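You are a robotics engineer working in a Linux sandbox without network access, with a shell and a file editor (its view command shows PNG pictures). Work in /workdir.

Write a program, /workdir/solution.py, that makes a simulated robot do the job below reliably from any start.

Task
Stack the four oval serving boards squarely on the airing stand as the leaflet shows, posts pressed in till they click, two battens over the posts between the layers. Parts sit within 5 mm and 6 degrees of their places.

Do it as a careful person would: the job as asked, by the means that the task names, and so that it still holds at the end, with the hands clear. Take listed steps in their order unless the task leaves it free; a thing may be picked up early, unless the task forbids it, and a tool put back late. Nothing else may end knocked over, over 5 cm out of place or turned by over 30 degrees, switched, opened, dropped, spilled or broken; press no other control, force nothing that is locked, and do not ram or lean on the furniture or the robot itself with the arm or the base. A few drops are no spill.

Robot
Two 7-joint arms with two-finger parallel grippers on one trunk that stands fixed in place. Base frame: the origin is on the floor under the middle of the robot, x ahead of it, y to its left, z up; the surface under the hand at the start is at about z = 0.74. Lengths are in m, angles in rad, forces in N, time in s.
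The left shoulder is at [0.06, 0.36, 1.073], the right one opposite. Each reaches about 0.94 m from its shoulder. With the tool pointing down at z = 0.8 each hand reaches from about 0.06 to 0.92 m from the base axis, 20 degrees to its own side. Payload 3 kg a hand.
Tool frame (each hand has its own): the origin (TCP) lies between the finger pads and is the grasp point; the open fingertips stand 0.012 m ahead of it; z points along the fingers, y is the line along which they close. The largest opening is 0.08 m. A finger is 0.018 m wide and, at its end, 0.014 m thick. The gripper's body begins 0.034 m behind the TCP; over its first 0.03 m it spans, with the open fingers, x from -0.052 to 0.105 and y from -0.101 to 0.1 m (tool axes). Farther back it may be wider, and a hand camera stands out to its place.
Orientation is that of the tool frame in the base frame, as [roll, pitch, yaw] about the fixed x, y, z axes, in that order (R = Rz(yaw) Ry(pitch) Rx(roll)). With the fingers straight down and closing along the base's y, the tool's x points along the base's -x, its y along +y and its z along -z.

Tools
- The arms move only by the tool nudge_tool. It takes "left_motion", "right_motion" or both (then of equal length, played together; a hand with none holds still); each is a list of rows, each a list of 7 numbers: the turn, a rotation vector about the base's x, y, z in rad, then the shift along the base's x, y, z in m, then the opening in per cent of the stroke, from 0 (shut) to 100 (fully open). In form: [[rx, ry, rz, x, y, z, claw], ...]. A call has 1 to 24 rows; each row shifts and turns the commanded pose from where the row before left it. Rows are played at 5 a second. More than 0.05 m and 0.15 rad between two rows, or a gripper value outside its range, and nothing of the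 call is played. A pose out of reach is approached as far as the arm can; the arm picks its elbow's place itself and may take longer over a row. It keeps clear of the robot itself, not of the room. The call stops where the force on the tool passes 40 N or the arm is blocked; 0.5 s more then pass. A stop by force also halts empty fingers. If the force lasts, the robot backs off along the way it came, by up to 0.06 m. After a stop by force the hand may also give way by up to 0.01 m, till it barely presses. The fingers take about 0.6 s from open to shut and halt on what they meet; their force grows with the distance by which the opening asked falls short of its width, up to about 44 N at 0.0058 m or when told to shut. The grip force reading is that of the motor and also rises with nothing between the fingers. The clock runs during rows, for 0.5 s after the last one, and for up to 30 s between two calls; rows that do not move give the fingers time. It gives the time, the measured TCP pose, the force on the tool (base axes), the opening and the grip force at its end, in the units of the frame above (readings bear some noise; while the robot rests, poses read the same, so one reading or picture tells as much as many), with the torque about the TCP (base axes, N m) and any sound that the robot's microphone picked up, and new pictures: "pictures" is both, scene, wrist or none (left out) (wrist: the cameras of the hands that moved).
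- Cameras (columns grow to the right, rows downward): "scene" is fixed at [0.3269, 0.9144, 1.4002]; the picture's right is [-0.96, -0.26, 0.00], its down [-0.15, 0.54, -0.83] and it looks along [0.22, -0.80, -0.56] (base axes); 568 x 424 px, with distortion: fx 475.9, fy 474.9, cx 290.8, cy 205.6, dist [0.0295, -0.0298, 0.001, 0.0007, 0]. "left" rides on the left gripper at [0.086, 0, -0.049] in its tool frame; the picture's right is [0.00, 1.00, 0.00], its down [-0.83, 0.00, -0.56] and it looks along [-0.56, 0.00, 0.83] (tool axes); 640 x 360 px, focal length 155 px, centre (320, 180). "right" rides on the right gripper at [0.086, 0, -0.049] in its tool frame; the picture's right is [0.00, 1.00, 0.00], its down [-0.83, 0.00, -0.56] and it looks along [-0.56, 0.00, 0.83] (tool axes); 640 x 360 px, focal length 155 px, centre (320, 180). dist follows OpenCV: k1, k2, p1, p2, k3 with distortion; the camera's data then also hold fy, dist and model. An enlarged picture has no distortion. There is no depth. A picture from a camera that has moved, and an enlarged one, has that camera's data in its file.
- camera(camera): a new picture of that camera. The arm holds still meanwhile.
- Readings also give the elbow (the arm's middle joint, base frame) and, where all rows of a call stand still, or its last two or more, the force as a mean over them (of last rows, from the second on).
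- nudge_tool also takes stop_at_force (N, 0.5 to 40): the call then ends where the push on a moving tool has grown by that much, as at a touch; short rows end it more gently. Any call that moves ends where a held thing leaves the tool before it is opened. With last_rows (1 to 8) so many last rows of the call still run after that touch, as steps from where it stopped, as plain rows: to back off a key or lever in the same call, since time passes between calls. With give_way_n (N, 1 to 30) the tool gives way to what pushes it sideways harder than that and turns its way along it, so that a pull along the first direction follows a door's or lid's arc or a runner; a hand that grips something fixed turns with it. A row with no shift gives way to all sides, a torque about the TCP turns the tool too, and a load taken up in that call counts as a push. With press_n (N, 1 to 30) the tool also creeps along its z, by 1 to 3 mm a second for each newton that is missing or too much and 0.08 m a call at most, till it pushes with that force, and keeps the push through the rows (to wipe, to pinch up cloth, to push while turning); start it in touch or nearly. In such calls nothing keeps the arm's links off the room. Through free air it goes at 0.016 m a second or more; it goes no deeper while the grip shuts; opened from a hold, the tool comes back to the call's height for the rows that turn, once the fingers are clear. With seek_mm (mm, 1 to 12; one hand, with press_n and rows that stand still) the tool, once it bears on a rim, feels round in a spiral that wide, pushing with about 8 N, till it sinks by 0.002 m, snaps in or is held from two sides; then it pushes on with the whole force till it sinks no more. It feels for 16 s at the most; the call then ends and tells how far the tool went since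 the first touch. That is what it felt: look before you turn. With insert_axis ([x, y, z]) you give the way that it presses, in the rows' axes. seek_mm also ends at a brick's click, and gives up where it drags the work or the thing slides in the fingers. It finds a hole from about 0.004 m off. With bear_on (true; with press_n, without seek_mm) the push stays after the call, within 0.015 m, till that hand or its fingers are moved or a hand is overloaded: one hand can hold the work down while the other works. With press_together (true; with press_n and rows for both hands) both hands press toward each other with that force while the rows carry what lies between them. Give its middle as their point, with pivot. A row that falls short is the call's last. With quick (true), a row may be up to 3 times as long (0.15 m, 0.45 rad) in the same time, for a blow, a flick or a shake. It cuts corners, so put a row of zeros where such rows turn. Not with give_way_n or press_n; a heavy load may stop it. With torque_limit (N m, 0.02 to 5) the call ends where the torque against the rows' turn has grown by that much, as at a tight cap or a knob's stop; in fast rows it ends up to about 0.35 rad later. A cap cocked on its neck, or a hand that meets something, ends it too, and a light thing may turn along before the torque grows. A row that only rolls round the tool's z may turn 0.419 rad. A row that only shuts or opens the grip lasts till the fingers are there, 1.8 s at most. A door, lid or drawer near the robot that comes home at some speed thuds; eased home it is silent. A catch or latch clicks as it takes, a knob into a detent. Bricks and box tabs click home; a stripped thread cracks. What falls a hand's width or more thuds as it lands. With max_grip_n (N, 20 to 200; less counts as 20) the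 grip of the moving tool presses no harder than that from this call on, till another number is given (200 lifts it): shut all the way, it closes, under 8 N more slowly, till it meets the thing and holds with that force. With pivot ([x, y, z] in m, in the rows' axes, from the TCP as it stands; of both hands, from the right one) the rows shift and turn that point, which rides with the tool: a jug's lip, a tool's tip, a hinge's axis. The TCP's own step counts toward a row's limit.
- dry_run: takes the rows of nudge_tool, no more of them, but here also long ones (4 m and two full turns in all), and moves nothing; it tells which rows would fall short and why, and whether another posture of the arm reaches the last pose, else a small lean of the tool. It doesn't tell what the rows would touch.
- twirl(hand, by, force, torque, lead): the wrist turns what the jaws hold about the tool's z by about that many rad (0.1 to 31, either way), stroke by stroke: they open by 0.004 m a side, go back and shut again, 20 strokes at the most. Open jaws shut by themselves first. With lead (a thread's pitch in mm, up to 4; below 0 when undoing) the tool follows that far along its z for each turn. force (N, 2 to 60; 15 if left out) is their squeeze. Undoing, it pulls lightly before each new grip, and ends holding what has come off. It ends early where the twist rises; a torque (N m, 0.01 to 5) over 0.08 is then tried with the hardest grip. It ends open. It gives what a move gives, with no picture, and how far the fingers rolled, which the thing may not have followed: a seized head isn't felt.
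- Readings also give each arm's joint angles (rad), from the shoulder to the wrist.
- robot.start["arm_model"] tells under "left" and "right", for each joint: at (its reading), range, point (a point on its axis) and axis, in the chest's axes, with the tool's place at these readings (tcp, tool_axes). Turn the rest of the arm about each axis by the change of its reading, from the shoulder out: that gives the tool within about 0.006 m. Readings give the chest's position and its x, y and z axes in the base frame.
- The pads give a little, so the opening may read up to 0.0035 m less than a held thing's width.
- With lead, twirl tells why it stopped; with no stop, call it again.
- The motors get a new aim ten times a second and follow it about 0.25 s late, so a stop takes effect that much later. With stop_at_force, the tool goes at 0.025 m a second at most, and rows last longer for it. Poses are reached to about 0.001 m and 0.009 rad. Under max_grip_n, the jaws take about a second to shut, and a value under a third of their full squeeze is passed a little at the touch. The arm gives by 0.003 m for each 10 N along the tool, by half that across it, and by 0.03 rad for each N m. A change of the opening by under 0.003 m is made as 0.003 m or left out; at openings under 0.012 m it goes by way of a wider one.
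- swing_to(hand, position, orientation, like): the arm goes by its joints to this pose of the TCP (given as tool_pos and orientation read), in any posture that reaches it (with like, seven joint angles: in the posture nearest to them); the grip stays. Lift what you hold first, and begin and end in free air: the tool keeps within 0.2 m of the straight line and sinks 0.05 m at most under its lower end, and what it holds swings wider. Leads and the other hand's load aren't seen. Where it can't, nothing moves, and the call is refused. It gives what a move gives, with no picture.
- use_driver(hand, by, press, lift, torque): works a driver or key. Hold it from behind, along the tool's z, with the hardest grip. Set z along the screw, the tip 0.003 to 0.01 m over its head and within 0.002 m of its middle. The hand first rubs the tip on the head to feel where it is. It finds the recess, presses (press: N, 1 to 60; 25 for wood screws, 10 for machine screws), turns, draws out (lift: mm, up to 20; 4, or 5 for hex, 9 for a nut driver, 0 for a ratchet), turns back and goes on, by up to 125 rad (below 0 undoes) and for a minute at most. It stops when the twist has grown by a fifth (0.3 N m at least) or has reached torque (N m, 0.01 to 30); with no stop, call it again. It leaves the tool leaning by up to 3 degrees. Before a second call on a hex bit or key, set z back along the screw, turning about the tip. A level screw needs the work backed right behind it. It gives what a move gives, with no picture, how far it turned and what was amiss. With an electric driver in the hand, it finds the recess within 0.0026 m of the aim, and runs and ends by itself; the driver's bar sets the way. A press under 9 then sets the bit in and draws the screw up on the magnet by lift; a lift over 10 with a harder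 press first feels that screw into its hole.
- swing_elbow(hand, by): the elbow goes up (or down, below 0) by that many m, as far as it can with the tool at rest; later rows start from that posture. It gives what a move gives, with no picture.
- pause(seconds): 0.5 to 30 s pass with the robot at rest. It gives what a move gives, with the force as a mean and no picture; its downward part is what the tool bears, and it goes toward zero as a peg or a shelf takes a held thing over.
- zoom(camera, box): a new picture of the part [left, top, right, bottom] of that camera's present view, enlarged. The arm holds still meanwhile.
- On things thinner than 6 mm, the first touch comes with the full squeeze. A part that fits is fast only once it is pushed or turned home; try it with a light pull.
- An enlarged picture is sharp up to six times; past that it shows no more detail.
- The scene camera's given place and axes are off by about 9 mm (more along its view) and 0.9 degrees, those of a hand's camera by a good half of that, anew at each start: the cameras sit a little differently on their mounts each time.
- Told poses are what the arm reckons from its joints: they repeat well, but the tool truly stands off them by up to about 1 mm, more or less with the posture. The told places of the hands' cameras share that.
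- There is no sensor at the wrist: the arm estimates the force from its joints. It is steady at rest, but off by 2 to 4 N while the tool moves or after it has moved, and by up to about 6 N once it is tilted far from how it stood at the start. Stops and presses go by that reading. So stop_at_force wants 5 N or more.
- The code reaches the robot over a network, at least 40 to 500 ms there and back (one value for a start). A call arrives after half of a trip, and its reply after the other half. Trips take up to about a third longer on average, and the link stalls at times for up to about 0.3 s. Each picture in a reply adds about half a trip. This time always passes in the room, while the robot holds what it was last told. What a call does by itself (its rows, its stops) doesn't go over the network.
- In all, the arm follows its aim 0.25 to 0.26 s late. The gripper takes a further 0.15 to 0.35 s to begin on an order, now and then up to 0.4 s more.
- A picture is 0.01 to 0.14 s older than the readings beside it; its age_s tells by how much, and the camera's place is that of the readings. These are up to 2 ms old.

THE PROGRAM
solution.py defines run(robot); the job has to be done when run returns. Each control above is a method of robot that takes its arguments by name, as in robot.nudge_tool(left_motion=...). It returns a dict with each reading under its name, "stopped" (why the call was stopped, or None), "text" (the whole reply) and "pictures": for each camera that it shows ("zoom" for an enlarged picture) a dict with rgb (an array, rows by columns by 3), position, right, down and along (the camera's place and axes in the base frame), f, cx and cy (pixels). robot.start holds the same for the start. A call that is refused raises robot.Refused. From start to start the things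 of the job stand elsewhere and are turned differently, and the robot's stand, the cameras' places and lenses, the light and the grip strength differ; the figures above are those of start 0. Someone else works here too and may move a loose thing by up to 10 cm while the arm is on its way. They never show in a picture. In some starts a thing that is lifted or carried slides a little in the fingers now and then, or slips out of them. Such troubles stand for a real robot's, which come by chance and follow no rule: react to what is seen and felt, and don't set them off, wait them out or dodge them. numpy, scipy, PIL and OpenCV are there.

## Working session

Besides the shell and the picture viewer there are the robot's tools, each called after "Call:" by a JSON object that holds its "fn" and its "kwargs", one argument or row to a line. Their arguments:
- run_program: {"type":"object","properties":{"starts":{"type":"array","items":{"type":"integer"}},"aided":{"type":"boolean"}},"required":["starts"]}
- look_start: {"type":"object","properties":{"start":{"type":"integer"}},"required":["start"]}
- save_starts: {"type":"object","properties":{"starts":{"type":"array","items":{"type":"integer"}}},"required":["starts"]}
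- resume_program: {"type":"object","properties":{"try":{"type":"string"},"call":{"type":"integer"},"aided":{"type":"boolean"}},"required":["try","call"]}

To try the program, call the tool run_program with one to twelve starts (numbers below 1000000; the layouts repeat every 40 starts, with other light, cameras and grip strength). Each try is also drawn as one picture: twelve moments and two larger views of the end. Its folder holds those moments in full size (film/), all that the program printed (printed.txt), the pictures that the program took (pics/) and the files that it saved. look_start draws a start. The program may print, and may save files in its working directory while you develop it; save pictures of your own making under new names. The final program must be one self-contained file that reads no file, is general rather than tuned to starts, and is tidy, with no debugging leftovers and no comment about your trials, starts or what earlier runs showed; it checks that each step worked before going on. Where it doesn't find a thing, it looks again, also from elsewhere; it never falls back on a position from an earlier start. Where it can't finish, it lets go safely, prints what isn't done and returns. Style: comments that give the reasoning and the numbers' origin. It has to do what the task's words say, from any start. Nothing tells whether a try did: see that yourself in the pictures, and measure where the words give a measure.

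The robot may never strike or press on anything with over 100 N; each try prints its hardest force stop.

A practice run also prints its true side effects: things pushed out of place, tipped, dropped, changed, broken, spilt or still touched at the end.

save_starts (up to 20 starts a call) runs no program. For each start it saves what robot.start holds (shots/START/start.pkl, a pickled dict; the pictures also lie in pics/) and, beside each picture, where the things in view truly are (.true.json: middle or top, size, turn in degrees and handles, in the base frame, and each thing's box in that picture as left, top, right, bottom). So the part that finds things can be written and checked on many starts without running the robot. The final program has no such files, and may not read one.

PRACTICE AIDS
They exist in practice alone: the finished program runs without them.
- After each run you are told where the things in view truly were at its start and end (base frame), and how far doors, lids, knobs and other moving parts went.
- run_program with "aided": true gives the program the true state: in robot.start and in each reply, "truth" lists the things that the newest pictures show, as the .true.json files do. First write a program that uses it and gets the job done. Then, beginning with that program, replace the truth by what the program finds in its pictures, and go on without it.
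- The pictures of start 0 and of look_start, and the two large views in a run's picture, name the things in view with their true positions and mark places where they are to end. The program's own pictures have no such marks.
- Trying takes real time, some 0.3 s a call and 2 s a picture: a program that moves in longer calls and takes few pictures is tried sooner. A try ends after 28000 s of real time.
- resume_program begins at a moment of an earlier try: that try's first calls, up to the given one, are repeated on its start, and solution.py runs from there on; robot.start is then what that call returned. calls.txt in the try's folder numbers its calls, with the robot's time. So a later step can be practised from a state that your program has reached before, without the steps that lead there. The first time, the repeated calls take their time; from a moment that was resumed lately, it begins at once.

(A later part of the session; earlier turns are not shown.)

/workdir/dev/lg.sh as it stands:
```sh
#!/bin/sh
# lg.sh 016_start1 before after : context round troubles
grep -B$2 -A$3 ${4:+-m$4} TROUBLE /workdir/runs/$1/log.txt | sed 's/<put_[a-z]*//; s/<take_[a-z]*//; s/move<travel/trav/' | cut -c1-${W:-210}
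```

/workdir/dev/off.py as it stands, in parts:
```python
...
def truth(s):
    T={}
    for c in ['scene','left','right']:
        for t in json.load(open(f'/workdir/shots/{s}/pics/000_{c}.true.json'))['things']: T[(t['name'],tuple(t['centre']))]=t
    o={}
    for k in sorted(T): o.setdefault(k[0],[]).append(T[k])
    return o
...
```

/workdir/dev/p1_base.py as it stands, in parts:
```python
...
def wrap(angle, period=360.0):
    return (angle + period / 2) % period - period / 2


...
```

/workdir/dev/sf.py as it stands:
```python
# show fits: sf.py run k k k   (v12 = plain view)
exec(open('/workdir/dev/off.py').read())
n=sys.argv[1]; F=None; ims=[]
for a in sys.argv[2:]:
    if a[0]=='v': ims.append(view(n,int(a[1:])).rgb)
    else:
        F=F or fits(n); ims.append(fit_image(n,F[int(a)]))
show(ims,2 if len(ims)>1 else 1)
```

View /workdir/start0/pics/000_scene.png

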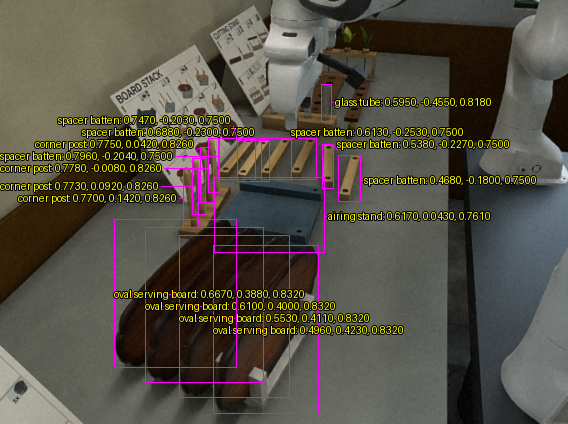

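```bash
cd /workdir && W=230 dev/lg.sh 016_start1 45 25 1 | cut -c1-230; cat dev/chain.py
```

```text
48.6 l 15 trav p [0.5178, -0.037, 1.0892] F [0.5, 1.5, 0.9] op 0.0138 q [1.0, 0.0, -0.3, 2.1, 0.0, 0.8, -0.0] 
   LOOK 12 left put_post zoom 2.1
   FIT 17 [12] fit<refit share 0.48 d [ 1.  -1.7  0. ] [ 0.   0.  -0.1] at [0.62   0.0255 0.74  ] -13.4
50.6 l 5 trav p [0.5278, -0.0461, 0.961] F [0.2, 0.2, -0.2] op 0.0138 q [1.0, 0.3, -0.3, 2.1, 0.2, 0.5, -0.1] 
51.9 l 3 move p [0.528, -0.0463, 0.926] F [0.6, 1.2, 0.1] op 0.0138 q [1.0, 0.3, -0.3, 2.1, 0.2, 0.4, -0.1] 
   LOOK 13 left put_post zoom 1.0
   LOOK 14 left put_post zoom 6.0
   FIT 18 [13, 14] put_post share 0.80 d [ 0.1 -0.  -0.3] [ 0.  -0.6  0. ] at [ 0.5273 -0.0465  0.9268] -40.9
53.7 l 2 move p [0.5167, -0.0369, 0.9242] F [2.5, 0.2, 0.7] op 0.0138 q [1.0, 0.3, -0.3, 2.2, 0.2, 0.4, -0.1] 
54.5 l 1 move<trim p [0.5158, -0.0375, 0.9241] F [2.8, 0.5, 1.1] op 0.0138 q [1.0, 0.3, -0.3, 2.2, 0.2, 0.4, -0.1] 
55.4 l 1 move<trim p [0.5158, -0.0376, 0.9241] F [2.6, 0.6, 1.1] op 0.0138 q [1.0, 0.3, -0.3, 2.2, 0.2, 0.4, -0.1] 
57.1 l 5 feel 6 p [0.5151, -0.038, 0.9155] F [2.4, 0.9, 1.4] op 0.0138 q [1.0, 0.3, -0.3, 2.2, 0.2, 0.4, -0.1] 
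60.5 l 13 put_post 30 p [0.5165, -0.0378, 0.9068] F [-1.5, 0.7, 2.3] op 0.0138 q [1.0, 0.3, -0.3, 2.2, 0.2, 0.4, -0.2] ['heard: snap', 'stopped in row 13 (left hand): touch']
62.0 l 2 grip<let_go p [0.515, -0.0378, 0.9067] F [0.6, 0.2, 0.6] op 0.0397 q [1.0, 0.3, -0.3, 2.2, 0.2, 0.4, -0.1] 
63.2 l 3 move p [0.5152, -0.0379, 0.9901] F [1.0, 0.9, 0.2] op 0.0397 q [1.0, 0.2, -0.3, 2.2, 0.1, 0.6, -0.1] 
STEP (1, 0, 0)
66.2 l 11 trav p [0.8426, 0.1785, 0.9477] F [1.3, 0.5, 0.9] op 0.0297 q [0.5, 0.9, -0.4, 1.2, 0.4, 0.9, -0.2] 
   LOOK 15 left take_post zoom 2.8
   FIT 19 [15] fit_post share 0.88 d [-0.3 -0.1  0. ] [0. 0. 0.] at [0.8425 0.1781 0.747 ] 0.0
67.6 l 1 move<close_on p [0.8416, 0.1779, 0.9222] F [0.6, 1.1, 1.0] op 0.0297 q [0.5, 0.9, -0.4, 1.2, 0.4, 0.8, -0.2] 
70.7 l 12 feel<close_on 7 p [0.8418, 0.1779, 0.8877] F [0.0, 0.2, 2.6] op 0.0297 q [0.5, 0.9, -0.4, 1.2, 0.4, 0.8, -0.2] 
72.2 l 2 grip<close_on p [0.8418, 0.1779, 0.8878] F [0.3, 0.0, 2.8] op 0.0136 q [0.5, 0.9, -0.4, 1.2, 0.4, 0.8, -0.2] 
73.6 l 4 move p [0.8413, 0.1778, 0.9175] F [1.6, -0.3, 0.6] op 0.0126 q [0.5, 0.9, -0.4, 1.2, 0.4, 0.8, -0.2] 
76.8 l 12 trav p [0.6803, -0.0783, 1.0897] F [-0.2, 0.8, -0.1] op 0.0126 q [0.8, 0.6, -0.3, 1.3, 0.2, 1.0, -0.1] 
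   LOOK 16 left put_post zoom 1.9
   FIT 20 [16] fit<refit share 0.73 d [-3.4  1.5  0. ] [0.  0.  0.1] at [0.6171 0.0278 0.74  ] -13.3
78.8 l 5 trav p [0.6872, -0.0826, 0.9632] F [2.1, 0.9, 0.6] op 0.0126 q [0.9, 0.7, -0.3, 1.4, 0.3, 0.8, -0.1] 
80.1 l 3 move p [0.6892, -0.0834, 0.9375] F [0.4, 0.5, 15.7] op 0.013 q [0.8, 0.7, -0.3, 1.4, 0.3, 0.7, -0.1] 
81.0 l 1 move p [0.6895, -0.0834, 0.9324] F [0.7, 0.7, 20.8] op 0.0131 q [0.8, 0.7, -0.3, 1.4, 0.3, 0.7, -0.1] 
81.8 l 1 move p [0.6889, -0.0834, 0.9282] F [1.1, 1.0, 22.7] op 0.0133 q [0.8, 0.7, -0.3, 1.5, 0.3, 0.7, -0.1] 
   LOOK 17 left put_post zoom 1.0
   LOOK 18 left put_post zoom 6.0
   FIT 21 [17, 18] put_post share 0.72 d [-0.6 -0.9 -1. ] [ 0.2  1.8 -0. ] at [ 0.6886 -0.0839  0.9274] -34.9
83.6 l 2 move p [0.6808, -0.0762, 0.9279] F [2.5, -1.0, 23.3] op 0.0134 q [0.9, 0.7, -0.3, 1.6, 0.3, 0.6, -0.2] 
84.5 l 1 move<trim p [0.6803, -0.0755, 0.9274] F [1.2, -0.3, 24.7] op 0.0134 q [0.8, 0.7, -0.3, 1.6, 0.3, 0.6, -0.2] 
85.3 l 1 move<trim p [0.68, -0.075, 0.9274] F [0.2, 0.3, 27.2] op 0.0134 q [0.8, 0.7, -0.3, 1.6, 0.3, 0.6, -0.2] 
86.2 l 1 move<trim p [0.682, -0.0734, 0.9274] F [-0.7, 0.1, 34.2] op 0.0135 q [0.8, 0.7, -0.3, 1.5, 0.3, 0.7, -0.2] 
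87.0 l 1 move<trim p [0.6807, -0.0739, 0.9275] F [0.5, 0.8, 37.8] op 0.0135 q [0.8, 0.7, -0.3, 1.6, 0.3, 0.6, -0.2] 
87.9 l 1 move<trim p [0.6808, -0.0743, 0.9275] F [-0.2, 1.2, 39.4] op 0.0135 q [0.8, 0.7, -0.3, 1.6, 0.3, 0.6, -0.2] 
88.8 l 1 move<trim p [0.6785, -0.0754, 0.917] F [0.9, -0.2, 24.6] op 0.0135 q [0.8, 0.7, -0.3, 1.6, 0.3, 0.6, -0.2] 
89.6 l 1 move<trim p [0.6792, -0.0731, 0.9169] F [-0.9, -0.8, 12.5] op 0.0135 q [0.8, 0.7, -0.3, 1.6, 0.3, 0.6, -0.2] 
90.5 l 1 move<trim p [0.6799, -0.0738, 0.9175] F [0.8, 0.7, 1.5] op 0.0135 q [0.9, 0.7, -0.3, 1.6, 0.3, 0.6, -0.1] 
92.0 l 5 feel 6 p [0.6797, -0.0744, 0.917] F [1.5, 1.1, 1.1] op 0.0135 q [0.9, 0.7, -0.3, 1.5, 0.3, 0.6, -0.1] ['stopped in row 4 (left hand): touch']
95.2 l 13 put_post 30 p [0.6833, -0.0763, 0.915] F [1.4, -0.6, 0.8] op 0.0135 q [0.8, 0.7, -0.3, 1.6, 0.3, 0.6, -0.1] ['stopped in row 13 (left hand): touch']
98.5 l 13 put_post 38 p [0.6857, -0.0778, 0.9117] F [0.6, -0.1, 31.9] op 0.0135 q [0.8, 0.7, -0.3, 1.6, 0.3, 0.6, -0.2] 
TROUBLE a post does not click put_post
103.2 l 6 feel 15 p [0.6855, -0.0775, 0.992] F [0.4, -1.1, -1.6] op 0.0135 q [0.8, 0.6, -0.3, 1.5, 0.2, 0.7, -0.1] 
104.8 l 5 trav p [0.68, -0.0755, 1.0915] F [1.1, -1.1, 1.1] op 0.0135 q [0.8, 0.5, -0.3, 1.4, 0.2, 1.0, -0.1] 
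   LOOK 19 left put_post zoom 1.5
   FIT 22 [19] fit<refit share 0.65 d [ 0.1 -0.2  0. ] [0.  0.  0.1] at [0.6171 0.0276 0.74  ] -13.2
107.0 l 5 trav p [0.69, -0.0822, 0.965] F [1.6, 1.1, 0.0] op 0.0135 q [0.8, 0.7, -0.3, 1.5, 0.2, 0.8, -0.1] 
108.2 l 3 move p [0.6898, -0.0824, 0.9299] F [0.6, 0.2, 2.4] op 0.0135 q [0.8, 0.7, -0.3, 1.5, 0.3, 0.7, -0.1] 
   LOOK 20 left put_post zoom 1.0
   LOOK 21 left put_post zoom 6.0
   FIT 23 [20, 21] put_post share 0.25 d [ 0.8 -0.4 -0.1] [0.1 0.6 0. ] at [ 0.69   -0.0837  0.929 ] -34.9
TROUBLE the socket or the peg is not to be seen put_post
112.1 l 4 feel 15 p [0.6893, -0.0823, 0.9911] F [2.0, 1.5, -0.1] op 0.0135 q [0.8, 0.6, -0.3, 1.4, 0.2, 0.8, -0.1] 
113.8 l 5 trav p [0.6804, -0.0752, 1.0908] F [1.1, -0.2, 1.0] op 0.0135 q [0.9, 0.5, -0.3, 1.4, 0.2, 1.0, -0.1] 
   LOOK 22 left put_post zoom 1.5
   FIT 24 [22] fit<refit share 0.73 d [-0.   0.2  0. ] [ 0.   0.  -0.1] at [0.6171 0.0277 0.74  ] -13.3
115.8 l 5 trav p [0.6894, -0.0823, 0.965] F [1.2, 0.5, 1.1] op 0.0135 q [0.8, 0.7, -0.3, 1.5, 0.2, 0.7, -0.1] 
117.0 l 3 move p [0.6899, -0.0816, 0.9298] F [2.3, -0.6, 0.9] op 0.0135 q [0.8, 0.7, -0.3, 1.5, 0.3, 0.7, -0.1] 
   LOOK 23 left put_post zoom 1.0
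   LOOK 24 left put_post zoom 6.0
   FIT 25 [23, 24] put_post share 0.37 d [ 3.5 -0.3  0.2] [-0.2 -1.3 -0. ] at [ 0.6924 -0.0843  0.9292] -34.9
118.8 l 2 move p [0.6782, -0.0733, 0.9278] F [1.3, -0.4, 0.3] op 0.0135 q [0.8, 0.7, -0.3, 1.5, 0.3, 0.7, -0.1] 
119.7 l 1 move<trim p [0.6783, -0.0733, 0.9255] F [0.6, 0.0, 0.3] op 0.0135 q [0.8, 0.7, -0.3, 1.5, 0.3, 0.7, -0.1] 
121.3 l 5 feel 6 p [0.6787, -0.0734, 0.9169] F [0.7, 1.1, 1.3] op 0.0135 q [0.8, 0.7, -0.3, 1.5, 0.3, 0.7, -0.1] 
124.6 l 13 put_post 30 p [0.6805, -0.0751, 0.9114] F [-1.6, 1.1, 29.0] op 0.0135 q [0.8, 0.7, -0.3, 1.5, 0.3, 0.6, -0.1] 
127.0 l 13 put_post 38 p [0.6825, -0.0752, 0.9053] F [-0.5, 0.5, 4.7] op 0.0135 q [0.8, 0.7, -0.3, 1.5, 0.3, 0.6, -0.1] ['stops so far: 1, the hardest at 43 N', 'stopped in row 9 (left hand): the force on the tool passed its limit
TROUBLE a post does not click put_post
class Chain:
    """Forward and inverse kinematics of one arm, from the model that the robot gives."""

    def __init__(self, model, chest):
        self.rest = np.array(model["at"])
        self.low, self.high = np.array(model["range"]).T
        self.points = apply(chest, model["point"])
        axes = np.array(model["axis"]) @ chest[:3, :3].T
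        self.axes = axes / np.linalg.norm(axes, axis=1, keepdims=True)
        tool = shift(*model["tcp"])
        tool[:3, :3] = Rotation.from_matrix(np.array(model["tool_axes"]).T).as_matrix()
        self.tool = chest @ tool

    def forward(self, q):
        """Tool poses, joint places and joint axes for a batch of postures."""
        T = np.tile(np.eye(4), (len(q), 1, 1))
        points, axes = [], []
        for j, (point, axis) in enumerate(zip(self.points, self.axes)):
            points.append(T[:, :3, :3] @ point + T[:, :3, 3])
            axes.append(T[:, :3, :3] @ axis)
            step = np.tile(np.eye(4), (len(q), 1, 1))
            step[:, :3, :3] = Rotation.from_rotvec(np.outer(q[:, j] - self.rest[j], axis)).as_matrix()
            step[:, :3, 3] = point - step[:, :3, :3] @ point
            T = T @ step
        return T @ self.tool, np.stack(points, 1), np.stack(axes, 1)

    def solve(self, goal, seeds, margin=0.06, rounds=60):
        """Those postures, found from the seeds, that reach the goal clear of the joints' limits."""
        q = np.array(seeds, float)
        for _ in range(rounds):
            T, points, axes = self.forward(q)
            error = np.hstack([goal[:3, 3] - T[:, :3, 3], 0.3 * Rotation.from_matrix(
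                goal[:3, :3] @ T[:, :3, :3].transpose(0, 2, 1)).as_rotvec()])
            reached = np.linalg.norm(error, axis=1) < 3e-4
            if reached.all():
                break
            J = np.concatenate([np.cross(axes, T[:, None, :3, 3] - points), 0.3 * axes], 2)
            step = (J @ np.linalg.solve(J.transpose(0, 2, 1) @ J + 2e-4 * np.eye(6), error[..., None]))[..., 0]
            step /= np.maximum(1, np.abs(step).max(1, keepdims=True) / 0.3)
            q = np.clip(q + step, self.low + margin, self.high - margin)
        return q[reached]
```

```bash
cd /workdir && cat > /tmp/lay.py <<'E'
exec(open('/workdir/dev/off.py').read())
for s in range(40):
    T=truth(s)
    st=T['airing stand'][0]
    b=sorted(T['oval serving board'],key=lambda t:t['centre'][0])
    ba=sorted(T['spacer batten'],key=lambda t:t['centre'][0])
    po=T['corner post']
    print(s,'st',st['centre'][:2],st['yaw'],'| bd',len(b),b[0]['centre'][:2],b[-1]['centre'][:2],b[0]['yaw'],'| ba',len(ba),ba[0]['centre'][:2],[t['centre'][:2] for t in ba[-2:]],[int(wrap(t['yaw'],180)) for t in ba[-2:]],'| po',len(po),np.mean([p['centre'][:2] for p in po],0).round(2))
E
python3 /tmp/lay.py
```

```text
0 st [0.617, 0.043] -89.0 | bd 4 [0.496, 0.423] [0.667, 0.388] -101.0 | ba 6 [0.468, -0.18] [[0.747, -0.203], [0.796, -0.204]] [0, -1] | po 4 [0.77 0.07]
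1 st [0.618, 0.028] -13.0 | bd 4 [0.571, 0.354] [0.737, 0.407] -72.0 | ba 6 [0.482, -0.252] [[0.788, -0.286], [0.839, -0.288]] [1, 3] | po 4 [0.84 0.15]
2 st [0.589, 0.163] -106.0 | bd 4 [0.661, 0.466] [0.825, 0.527] -70.0 | ba 6 [0.453, -0.148] [[0.731, -0.154], [0.782, -0.163]] [0, -1] | po 4 [0.78 0.15]
3 st [0.599, 0.087] -85.0 | bd 4 [0.682, 0.503] [0.856, 0.511] -87.0 | ba 6 [0.394, -0.149] [[0.734, -0.236], [0.79, -0.196]] [-4, -2] | po 4 [0.77 0.15]
4 st [0.546, 0.121] -111.0 | bd 4 [0.626, 0.443] [0.784, 0.515] -66.0 | ba 6 [0.49, -0.166] [[0.742, -0.168], [0.793, -0.119]] [-3, 1] | po 4 [0.78 0.12]
5 st [0.582, 0.153] -80.0 | bd 4 [0.664, 0.46] [0.837, 0.452] -93.0 | ba 6 [0.429, -0.174] [[0.751, -0.166], [0.796, -0.17]] [2, 0] | po 4 [0.78 0.1 ]
6 st [0.611, 0.168] -85.0 | bd 4 [0.499, 0.507] [0.669, 0.466] -103.0 | ba 6 [0.441, -0.122] [[0.746, -0.2], [0.802, -0.158]] [3, -1] | po 4 [0.79 0.17]
7 st [0.62, 0.054] -95.0 | bd 4 [0.49, 0.452] [0.663, 0.434] -96.0 | ba 6 [0.415, -0.201] [[0.727, -0.279], [0.798, -0.232]] [7, -5] | po 4 [0.79 0.06]
8 st [0.661, 0.169] -82.0 | bd 4 [0.695, 0.511] [0.864, 0.47] -104.0 | ba 6 [0.537, -0.098] [[0.798, -0.115], [0.846, -0.11]] [0, -1] | po 4 [0.83 0.18]
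9 st [0.607, 0.133] -93.0 | bd 4 [0.465, 0.459] [0.638, 0.47] -86.0 | ba 6 [0.457, -0.098] [[0.747, -0.179], [0.793, -0.115]] [0, 2] | po 4 [0.77 0.16]
10 st [0.58, 0.065] -115.0 | bd 4 [0.689, 0.431] [0.852, 0.37] -110.0 | ba 6 [0.436, -0.222] [[0.748, -0.253], [0.796, -0.22]] [1, 0] | po 4 [0.78 0.09]
11 st [0.641, 0.127] -94.0 | bd 4 [0.56, 0.47] [0.729, 0.428] -104.0 | ba 6 [0.527, -0.113] [[0.788, -0.141], [0.839, -0.164]] [4, 0] | po 4 [0.83 0.13]
12 st [0.593, 0.101] -111.0 | bd 4 [0.644, 0.496] [0.818, 0.493] -91.0 | ba 6 [0.393, -0.154] [[0.739, -0.17], [0.783, -0.158]] [0, 0] | po 4 [0.78 0.12]
13 st [0.654, 0.051] -88.0 | bd 4 [0.57, 0.396] [0.744, 0.39] -92.0 | ba 6 [0.535, -0.283] [[0.777, -0.231], [0.843, -0.259]] [-3, 6] | po 4 [0.81 0.08]
14 st [0.604, 0.2] -89.0 | bd 4 [0.486, 0.62] [0.642, 0.543] -117.0 | ba 6 [0.398, -0.023] [[0.739, -0.07], [0.796, -0.07]] [0, 0] | po 4 [0.78 0.16]
15 st [0.585, 0.097] -65.0 | bd 4 [0.507, 0.453] [0.68, 0.437] -95.0 | ba 6 [0.506, -0.268] [[0.74, -0.208], [0.79, -0.155]] [1, 1] | po 4 [0.77 0.09]
16 st [0.604, 0.107] -85.0 | bd 4 [0.651, 0.424] [0.824, 0.444] -83.0 | ba 6 [0.478, -0.141] [[0.749, -0.163], [0.796, -0.17]] [0, 0] | po 4 [0.78 0.12]
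17 st [0.571, 0.104] -89.0 | bd 4 [0.445, 0.55] [0.601, 0.473] -117.0 | ba 6 [0.43, -0.188] [[0.739, -0.151], [0.8, -0.168]] [4, -2] | po 4 [0.78 0.25]
18 st [0.64, 0.093] -67.0 | bd 4 [0.579, 0.46] [0.752, 0.444] -95.0 | ba 6 [0.454, -0.116] [[0.792, -0.203], [0.851, -0.244]] [8, -1] | po 4 [0.84 0.13]
19 st [0.613, 0.131] -96.0 | bd 4 [0.698, 0.438] [0.871, 0.429] -93.0 | ba 6 [0.47, -0.124] [[0.742, -0.185], [0.796, -0.199]] [3, 1] | po 4 [0.77 0.06]
20 st [0.591, 0.19] -98.0 | bd 4 [0.682, 0.509] [0.855, 0.517] -87.0 | ba 6 [0.421, -0.042] [[0.731, -0.058], [0.783, -0.109]] [2, 3] | po 4 [0.77 0.16]
21 st [0.567, 0.11] -87.0 | bd 4 [0.49, 0.53] [0.655, 0.475] -109.0 | ba 6 [0.496, -0.184] [[0.751, -0.144], [0.796, -0.17]] [2, 0] | po 4 [0.76 0.2 ]
22 st [0.564, 0.123] -88.0 | bd 4 [0.502, 0.526] [0.674, 0.498] -99.0 | ba 6 [0.407, -0.143] [[0.715, -0.179], [0.798, -0.165]] [-4, -3] | po 4 [0.78 0.18]
23 st [0.561, 0.126] -90.0 | bd 4 [0.468, 0.467] [0.635, 0.417] -107.0 | ba 6 [0.427, -0.119] [[0.751, -0.169], [0.795, -0.181]] [1, 0] | po 4 [0.75 0.13]
24 st [0.592, 0.147] 72.0 | bd 4 [0.439, 0.447] [0.594, 0.527] -63.0 | ba 6 [0.501, -0.184] [[0.739, -0.221], [0.796, -0.14]] [-4, 0] | po 4 [0.78 0.13]
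25 st [0.572, 0.124] -107.0 | bd 4 [0.513, 0.436] [0.674, 0.501] -68.0 | ba 6 [0.482, -0.155] [[0.744, -0.148], [0.808, -0.196]] [-4, 0] | po 4 [0.78 0.12]
26 st [0.583, 0.123] -95.0 | bd 4 [0.507, 0.422] [0.66, 0.504] -62.0 | ba 6 [0.456, -0.191] [[0.728, -0.182], [0.78, -0.174]] [2, -3] | po 4 [0.76 0.05]
27 st [0.636, 0.153] -88.0 | bd 4 [0.606, 0.512] [0.769, 0.451] -111.0 | ba 6 [0.495, -0.121] [[0.782, -0.136], [0.839, -0.149]] [4, 3] | po 4 [0.82 0.17]
28 st [0.631, 0.148] -162.0 | bd 4 [0.564, 0.587] [0.729, 0.531] -108.0 | ba 6 [0.435, -0.085] [[0.796, -0.17], [0.844, -0.102]] [-2, 2] | po 4 [0.85 0.29]
29 st [0.613, 0.135] -88.0 | bd 4 [0.557, 0.458] [0.728, 0.428] -100.0 | ba 6 [0.49, -0.143] [[0.743, -0.114], [0.796, -0.17]] [-3, 0] | po 4 [0.77 0.15]
30 st [0.587, 0.055] -93.0 | bd 4 [0.487, 0.464] [0.656, 0.423] -104.0 | ba 6 [0.422, -0.232] [[0.738, -0.229], [0.796, -0.22]] [-6, 0] | po 4 [0.77 0.12]
31 st [0.609, 0.175] -85.0 | bd 4 [0.522, 0.471] [0.69, 0.515] -75.0 | ba 6 [0.39, -0.07] [[0.731, -0.099], [0.795, -0.16]] [4, -1] | po 4 [0.78 0.18]
32 st [0.63, 0.229] -86.0 | bd 4 [0.675, 0.558] [0.847, 0.531] -99.0 | ba 6 [0.488, -0.044] [[0.791, -0.095], [0.84, -0.091]] [2, -3] | po 4 [0.79 0.21]
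33 st [0.659, 0.2] -100.0 | bd 4 [0.592, 0.552] [0.762, 0.586] -79.0 | ba 6 [0.52, -0.097] [[0.791, -0.065], [0.846, -0.07]] [-1, 0] | po 4 [0.83 0.18]
34 st [0.585, 0.129] -104.0 | bd 4 [0.487, 0.457] [0.661, 0.467] -87.0 | ba 6 [0.461, -0.136] [[0.739, -0.132], [0.79, -0.19]] [-1, 4] | po 4 [0.77 0.19]
35 st [0.625, 0.23] -82.0 | bd 4 [0.572, 0.58] [0.743, 0.611] -80.0 | ba 6 [0.449, -0.056] [[0.799, -0.053], [0.846, -0.07]] [-2, 0] | po 4 [0.79 0.21]
36 st [0.577, 0.071] -102.0 | bd 4 [0.501, 0.397] [0.661, 0.466] -67.0 | ba 6 [0.452, -0.248] [[0.738, -0.23], [0.788, -0.206]] [1, -3] | po 4 [0.78 0.06]
37 st [0.602, 0.165] -85.0 | bd 4 [0.611, 0.499] [0.785, 0.508] -87.0 | ba 6 [0.425, -0.156] [[0.733, -0.113], [0.799, -0.193]] [-5, 1] | po 4 [0.78 0.18]
38 st [0.562, 0.039] -94.0 | bd 4 [0.659, 0.388] [0.828, 0.347] -104.0 | ba 6 [0.484, -0.232] [[0.75, -0.266], [0.796, -0.27]] [0, 0] | po 4 [0.76 0.03]
39 st [0.58, 0.268] -90.0 | bd 4 [0.66, 0.606] [0.826, 0.556] -107.0 | ba 6 [0.445, -0.072] [[0.738, -0.051], [0.786, -0.074]] [0, -3] | po 4 [0.74 0.2 ]
```

```bash
cd /workdir && python3 dev/sf.py 16.1 v12 v16 v13 v17 v20 v21 && cat runs/016_start1/printed.txt | head -30; ls runs/016_start1 | grep -v '^v[0-9]'
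```

```text
a post does not click
the socket or the peg is not to be seen
a post does not click
Not done: post 2
calls.txt
film
film.png
fits.pkl
log.txt
pics
printed.txt
solution.py
```

View /tmp/a.png

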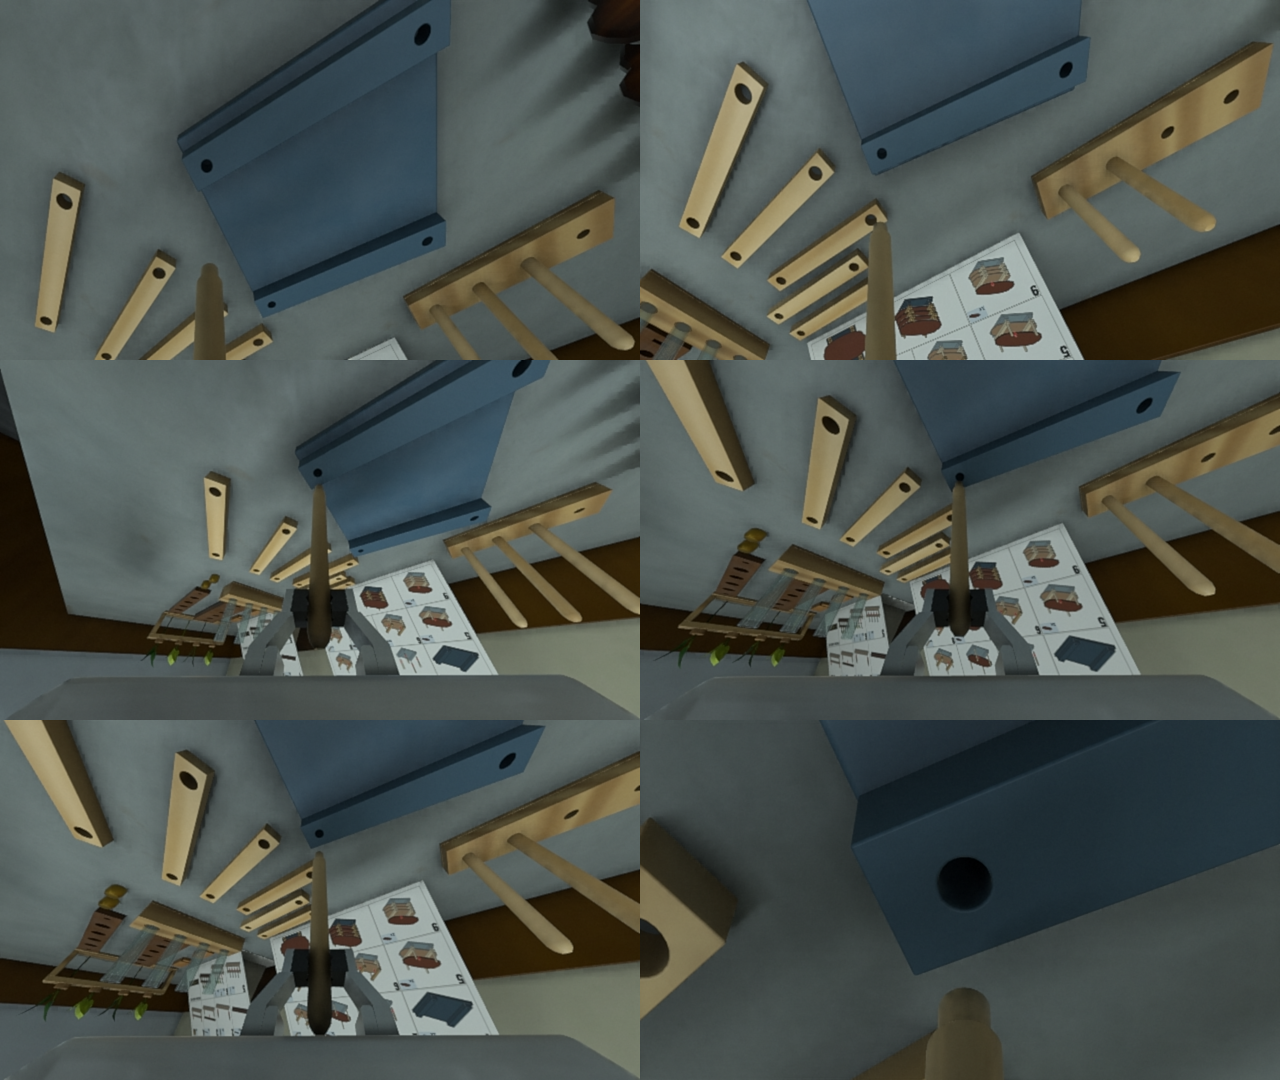

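```bash
cd /workdir && W=200 dev/lg.sh 016_start15 42 22 1 | sed 's/ q \[[^]]*\]//' ; python3 dev/sf.py 16.15 24 25 26 28
```

```text
97.0 l 5 trav p [0.6379, 0.2074, 0.9621] F [-1.8, 1.3, 0.8] op 0.0126 
98.2 l 3 move p [0.6402, 0.207, 0.9349] F [-1.9, 0.0, 16.2] op 0.0126 
98.9 l 1 move p [0.639, 0.2062, 0.9297] F [0.0, 0.6, 21.7] op 0.013 
   LOOK 21 left put_post zoom 1.0
   LOOK 22 left put_post zoom 6.0
   FIT 23 [21, 22] put_post share 0.68 d [ 0.1 -0.5 -0.6] [ 0.2  1.5 -0. ] at [0.6399 0.2056 0.9294] -14.7
100.3 l 2 move p [0.6268, 0.2106, 0.9289] F [1.0, -1.0, 20.5] op 0.013 
101.1 l 1 move<trim p [0.6262, 0.2113, 0.929] F [-0.3, -0.7, 29.9] op 0.013 
101.8 l 1 move<trim p [0.625, 0.2123, 0.9216] F [-2.5, 0.1, 28.0] op 0.0134 
102.6 l 1 move<trim p [0.6262, 0.2118, 0.9215] F [-2.3, -0.5, 22.6] op 0.0134 
103.3 l 1 move<trim p [0.6266, 0.2117, 0.9213] F [-3.2, -0.5, 16.2] op 0.0134 
104.1 l 1 move<trim p [0.6262, 0.2116, 0.9213] F [-2.5, -0.8, 7.9] op 0.0134 
104.8 l 1 move<trim p [0.628, 0.2114, 0.9213] F [-2.0, -0.7, 3.1] op 0.0134 
105.6 l 1 move<trim p [0.6265, 0.2103, 0.9219] F [-1.2, -0.1, -0.4] op 0.0134 
106.9 l 5 feel 6 p [0.6266, 0.2104, 0.9213] F [-1.1, 0.7, 0.9] op 0.0134 ['stopped in row 4 (left hand): touch']
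   LOOK 23 left put_post zoom 6.0
   FIT 24 [23] put_post share 0.36 d [-0.9 -0.7  0. ] [ 0. -0. -0.] at [0.6269 0.2098 0.782 ] -14.5
107.8 l 1 move p [0.6266, 0.2103, 0.9243] F [-1.3, 0.4, -1.5] op 0.0134 
108.6 l 1 move<trim p [0.6275, 0.2111, 0.9235] F [-1.0, -0.4, -0.7] op 0.0134 
109.9 l 5 feel 6 p [0.6277, 0.211, 0.9214] F [-1.0, -0.6, 0.3] op 0.0134 ['stopped in row 4 (left hand): touch']
111.1 l 4 feel 6 p [0.6273, 0.2106, 0.9214] F [-1.1, -0.1, 0.6] op 0.0134 ['stopped in row 3 (left hand): touch']
   LOOK 24 left put_post zoom 6.0
   FIT 25 [24] put_post share 0.38 d [-0.7  0.4  0. ] [-0. -0.  0.] at [0.6274 0.211  0.782 ] -14.5
112.0 l 1 move p [0.6272, 0.2107, 0.9242] F [-0.5, 0.3, -1.8] op 0.0134 
112.8 l 1 move<trim p [0.6271, 0.2111, 0.9231] F [0.1, -0.3, -0.8] op 0.0134 
113.5 l 1 move<trim p [0.627, 0.2093, 0.9233] F [-0.2, 0.7, -0.5] op 0.0134 
114.3 l 1 move<trim p [0.6278, 0.2099, 0.9238] F [-0.3, 0.4, -0.4] op 0.0134 
115.7 l 5 feel 6 p [0.6278, 0.2099, 0.9214] F [-1.1, 0.5, 0.5] op 0.0134 ['stopped in row 4 (left hand): touch']
116.9 l 4 feel 6 p [0.6279, 0.2098, 0.9214] F [0.2, 1.1, -0.2] op 0.0134 ['stopped in row 3 (left hand): touch']
   LOOK 25 left put_post zoom 6.0
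   FIT 26 [25] put_post share 0.40 d [-0.8  0.2  0. ] [-0.  0.  0.] at [0.6272 0.2106 0.782 ] -14.5
117.9 l 1 move p [0.6281, 0.21, 0.9243] F [-0.7, -0.5, -1.4] op 0.0134 
119.4 l 5 feel 6 p [0.6278, 0.2096, 0.9214] F [-0.3, 1.3, 1.1] op 0.0134 ['stopped in row 5 (left hand): touch']
120.7 l 4 feel 6 p [0.6278, 0.2096, 0.9214] F [0.0, 0.4, 0.4] op 0.0134 ['stopped in row 4 (left hand): touch']
   LOOK 26 left put_post zoom 6.0
   FIT 27 [26] put_post share 0.37 d [0.3 0.1 0. ] [0. 0. 0.] at [0.6274 0.2104 0.782 ] -14.5
121.7 l 1 move p [0.6279, 0.2098, 0.9242] F [-0.2, 0.6, -0.6] op 0.0134 
123.1 l 5 feel 6 p [0.6277, 0.2093, 0.9213] F [-0.4, 0.6, 0.6] op 0.0134 ['stopped in row 5 (left hand): touch']
124.2 l 3 feel 6 p [0.6277, 0.2094, 0.9213] F [-1.1, 0.9, -0.5] op 0.0134 ['stopped in row 3 (left hand): touch']
   LOOK 27 left put_post zoom 6.0
   FIT 28 [27] put_post share 0.36 d [-0.2  0.1  0. ] [0. 0. 0.] at [0.6272 0.2103 0.782 ] -14.5
125.2 l 1 move p [0.6277, 0.2097, 0.9241] F [0.4, -0.7, 0.1] op 0.0134 
TROUBLE a peg does not find its socket put_post
128.4 l 4 feel 15 p [0.6273, 0.2101, 0.9897] F [-1.0, 1.6, -1.6] op 0.0134 
130.0 l 5 trav p [0.6294, 0.2105, 1.0897] F [-1.8, 1.0, -0.9] op 0.0134 
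   LOOK 28 left put_post zoom 2.4
   FIT 29 [28] fit<refit share 0.68 d [-0.4  0.1  0. ] [0.  0.  0.1] at [0.5865 0.0962 0.74  ] -64.5
131.7 l 5 trav p [0.6403, 0.208, 0.9612] F [-1.1, 0.0, 0.0] op 0.0134 
132.9 l 3 move p [0.6409, 0.2081, 0.9263] F [-0.5, 0.2, 0.8] op 0.0134 
   LOOK 29 left put_post zoom 1.0
   LOOK 30 left put_post zoom 6.0
   FIT 30 [29, 30] put_post share 0.72 d [ 4.5  0.1 -0.5] [-0.1 -2.2  0. ] at [0.644  0.207  0.9275] -15.0
134.3 l 2 move p [0.624, 0.2122, 0.9247] F [0.2, -0.6, -0.7] op 0.0134 
135.0 l 1 move<trim p [0.6244, 0.2106, 0.9237] F [-1.0, 0.3, 0.7] op 0.0134 
135.8 l 1 move<trim p [0.6253, 0.2114, 0.924] F [-1.5, 0.1, -0.1] op 0.0134 
136.5 l 1 move<trim p [0.6241, 0.2114, 0.9237] F [-1.0, -0.1, -0.1] op 0.0134 
138.1 l 5 feel 6 p [0.6246, 0.2118, 0.9148] F [-1.0, 0.6, 1.8] op 0.0134 
141.3 l 13 put_post 30 p [0.6276, 0.211, 0.9062] F [-1.3, 0.3, 0.1] op 0.0134 ['heard: snap', 'stopped in row 13 (left hand): touch']
142.7 l 2 grip<let_go p [0.6275, 0.2109, 0.9061] F [-0.7, 1.0, -0.4] op 0.0405 
143.8 l 3 move p [0.6272, 0.2112, 0.9898] F [-0.3, 0.0, -1.0] op 0.0405 
STEP (3, 0, 0)
146.1 l 8 trav p [0.7742, 0.0114, 0.948] F [-0.4, -0.5, -0.2] op 0.0304 
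   LOOK 31 left take_post zoom 2.7
   FIT 31 [31] fit_post share 0.84 d [-0.4 -0.9  0. ] [0. 0. 0.] at [0.774  0.0108 0.747 ] 0.0
147.0 l 1 move<close_on p [0.7744, 0.0112, 0.9226] F [-0.9, 1.3, 0.2] op 0.0304 
```

View /tmp/a.png

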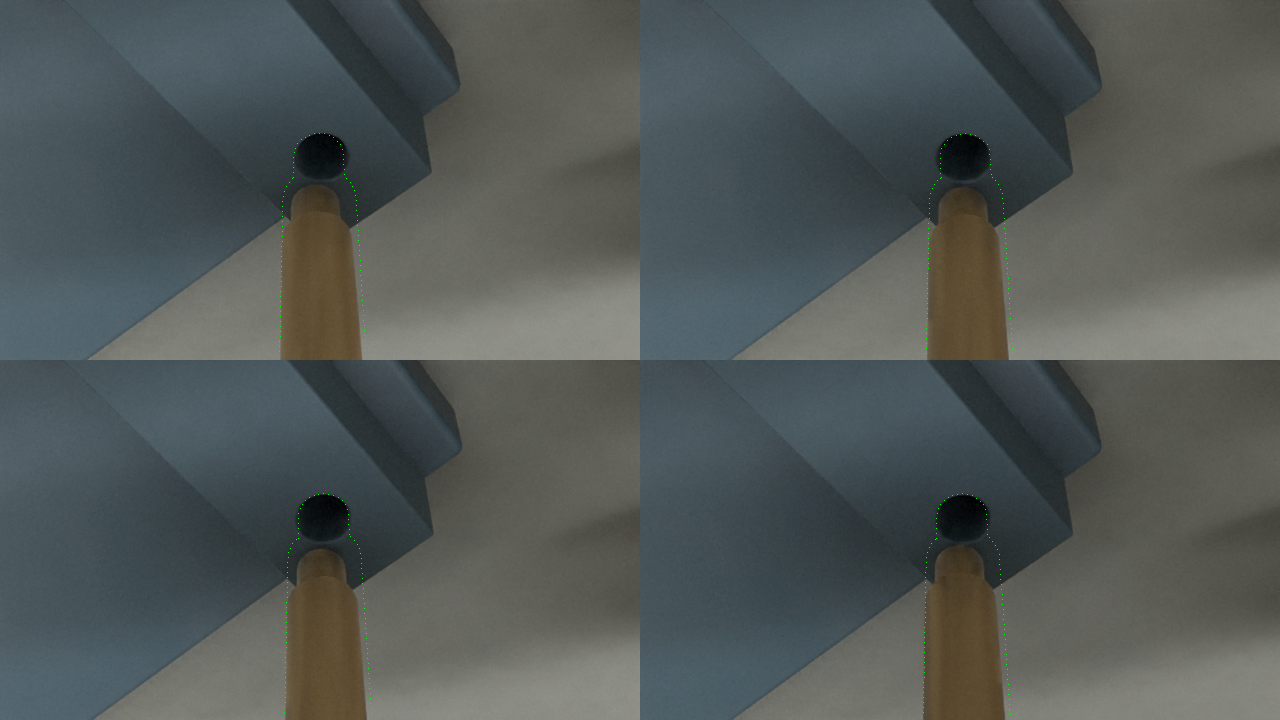

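```bash
cd /workdir && grep -n -B7 -m1 'op 0.012[0-9]' runs/016_start15/log.txt | cut -c1-200; for d in runs/01[3-6]*; do echo $d; grep -A1 'grip<close_on' $d/log.txt | grep -o 'op [0-9.]*' | tr '\n' ' '; echo; done; python3 dev/sf.py 16.15 v20 v21 v16 v17
```

```text
87-STEP (2, 0, 0)
88-85.9 l 8 move<travel<take_post p [0.7728, 0.0629, 0.9475] F [-1.2, -0.3, 0.7] op 0.0294 q [0.9, 0.8, -0.6, 1.4, 0.6, 0.8, -0.3] 
89-   LOOK 19 left take_post zoom 2.7
90-   FIT 21 [19] fit_post<take_post share 0.91 d [ 0.7 -1.5  0. ] [0. 0. 0.] at [0.7741 0.0604 0.747 ] 0.0
91-86.9 l 1 move<close_on<take_post p [0.7739, 0.0609, 0.9235] F [-0.9, 0.1, 0.0] op 0.0294 q [0.8, 0.8, -0.6, 1.4, 0.6, 0.8, -0.3] 
92-89.8 l 12 feel<close_on<take_post 7 p [0.7728, 0.0606, 0.8878] F [-0.3, 0.4, 0.9] op 0.0294 q [0.8, 0.9, -0.6, 1.4, 0.6, 0.7, -0.3] 
93-91.2 l 2 grip<close_on<take_post p [0.7733, 0.0607, 0.8877] F [-0.5, -0.1, 0.9] op 0.0139 q [0.8, 0.9, -0.6, 1.4, 0.6, 0.7, -0.3] 
94:92.5 l 4 move<take_post p [0.7737, 0.0612, 0.9177] F [-0.1, 0.4, -1.1] op 0.0126 q [0.8, 0.8, -0.6, 1.4, 0.6, 0.8, -0.3] 
runs/013_start0

runs/014_start0
op 0.0138 op 0.0138 op 0.0139 op 0.0139 op 0.0139 op 0.0139 op 0.0139 op 0.0139 op 0.018 op 0.018 op 0.0253 op 0.0253 op 0.0253 op 0.0253 op 0.018 op 0.018 
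runs/015_start0
op 0.0138 op 0.0138 op 0.0139 op 0.0139 op 0.0139 op 0.0139 op 0.0139 op 0.0139 op 0.018 op 0.018 op 0.0253 op 0.0253 op 0.0253 op 0.0253 op 0.018 op 0.018 op 0.0253 op 0.0253 op 0.0253 op 0.0253 op 0.018 op 0.018 op 0.0253 op 0.0253 op 0.0253 op 0.0253 op 0.018 op 0.018 
runs/016_start1
op 0.0138 op 0.0138 op 0.0136 op 0.0126 
runs/016_start10
op 0.0136 op 0.0136 op 0.0136 op 0.0136 op 0.0136 op 0.0136 op 0.0139 op 0.0139 
runs/016_start15
op 0.0134 op 0.0134 op 0.0137 op 0.0137 op 0.0139 op 0.0126 op 0.0139 op 0.0139 op 0.0181 op 0.0181 op 0.0254 op 0.0254 op 0.0254 op 0.0254 op 0.0181 op 0.0178 op 0.0254 op 0.0254 op 0.0254 op 0.0254 op 0.0181 op 0.0181 op 0.0254 op 0.0254 op 0.0254 op 0.0254 op 0.0181 op 0.0181 
runs/016_start19
op 0.0134 op 0.0134 op 0.0137 op 0.0137 op 0.0139 op 0.0139 op 0.0139 op 0.0139 op 0.018 op 0.018 op 0.0254 op 0.0254 op 0.0254 op 0.0254 op 0.018 op 0.018 op 0.0254 op 0.0254 op 0.0254 op 0.0254 op 0.018 op 0.018 op 0.0254 op 0.0254 op 0.0254 op 0.0254 op 0.0187 op 0.018 
runs/016_start28
op 0.0138 op 0.0138 op 0.0138 op 0.0138 op 0.0141 op 0.0141 op 0.0138 op 0.0138 op 0.018 op 0.018 op 0.0255 op 0.0255 op 0.0255 op 0.0255 op 0.018 op 0.018 op 0.0255 op 0.0255 op 0.0255 op 0.0255 op 0.018 op 0.018 op 0.0255 op 0.0255 
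runs/016_start8
op 0.014 op 0.0137 op 0.0137 op 0.0137 op 0.0137 op 0.0137 op 0.0137 op 0.0137 op 0.018 op 0.018 op 0.0256 op 0.0256 op 0.0256 op 0.0256 op 0.018 op 0.018 op 0.0256 op 0.0256 op 0.0256 op 0.0256 op 0.018 op 0.018 
```

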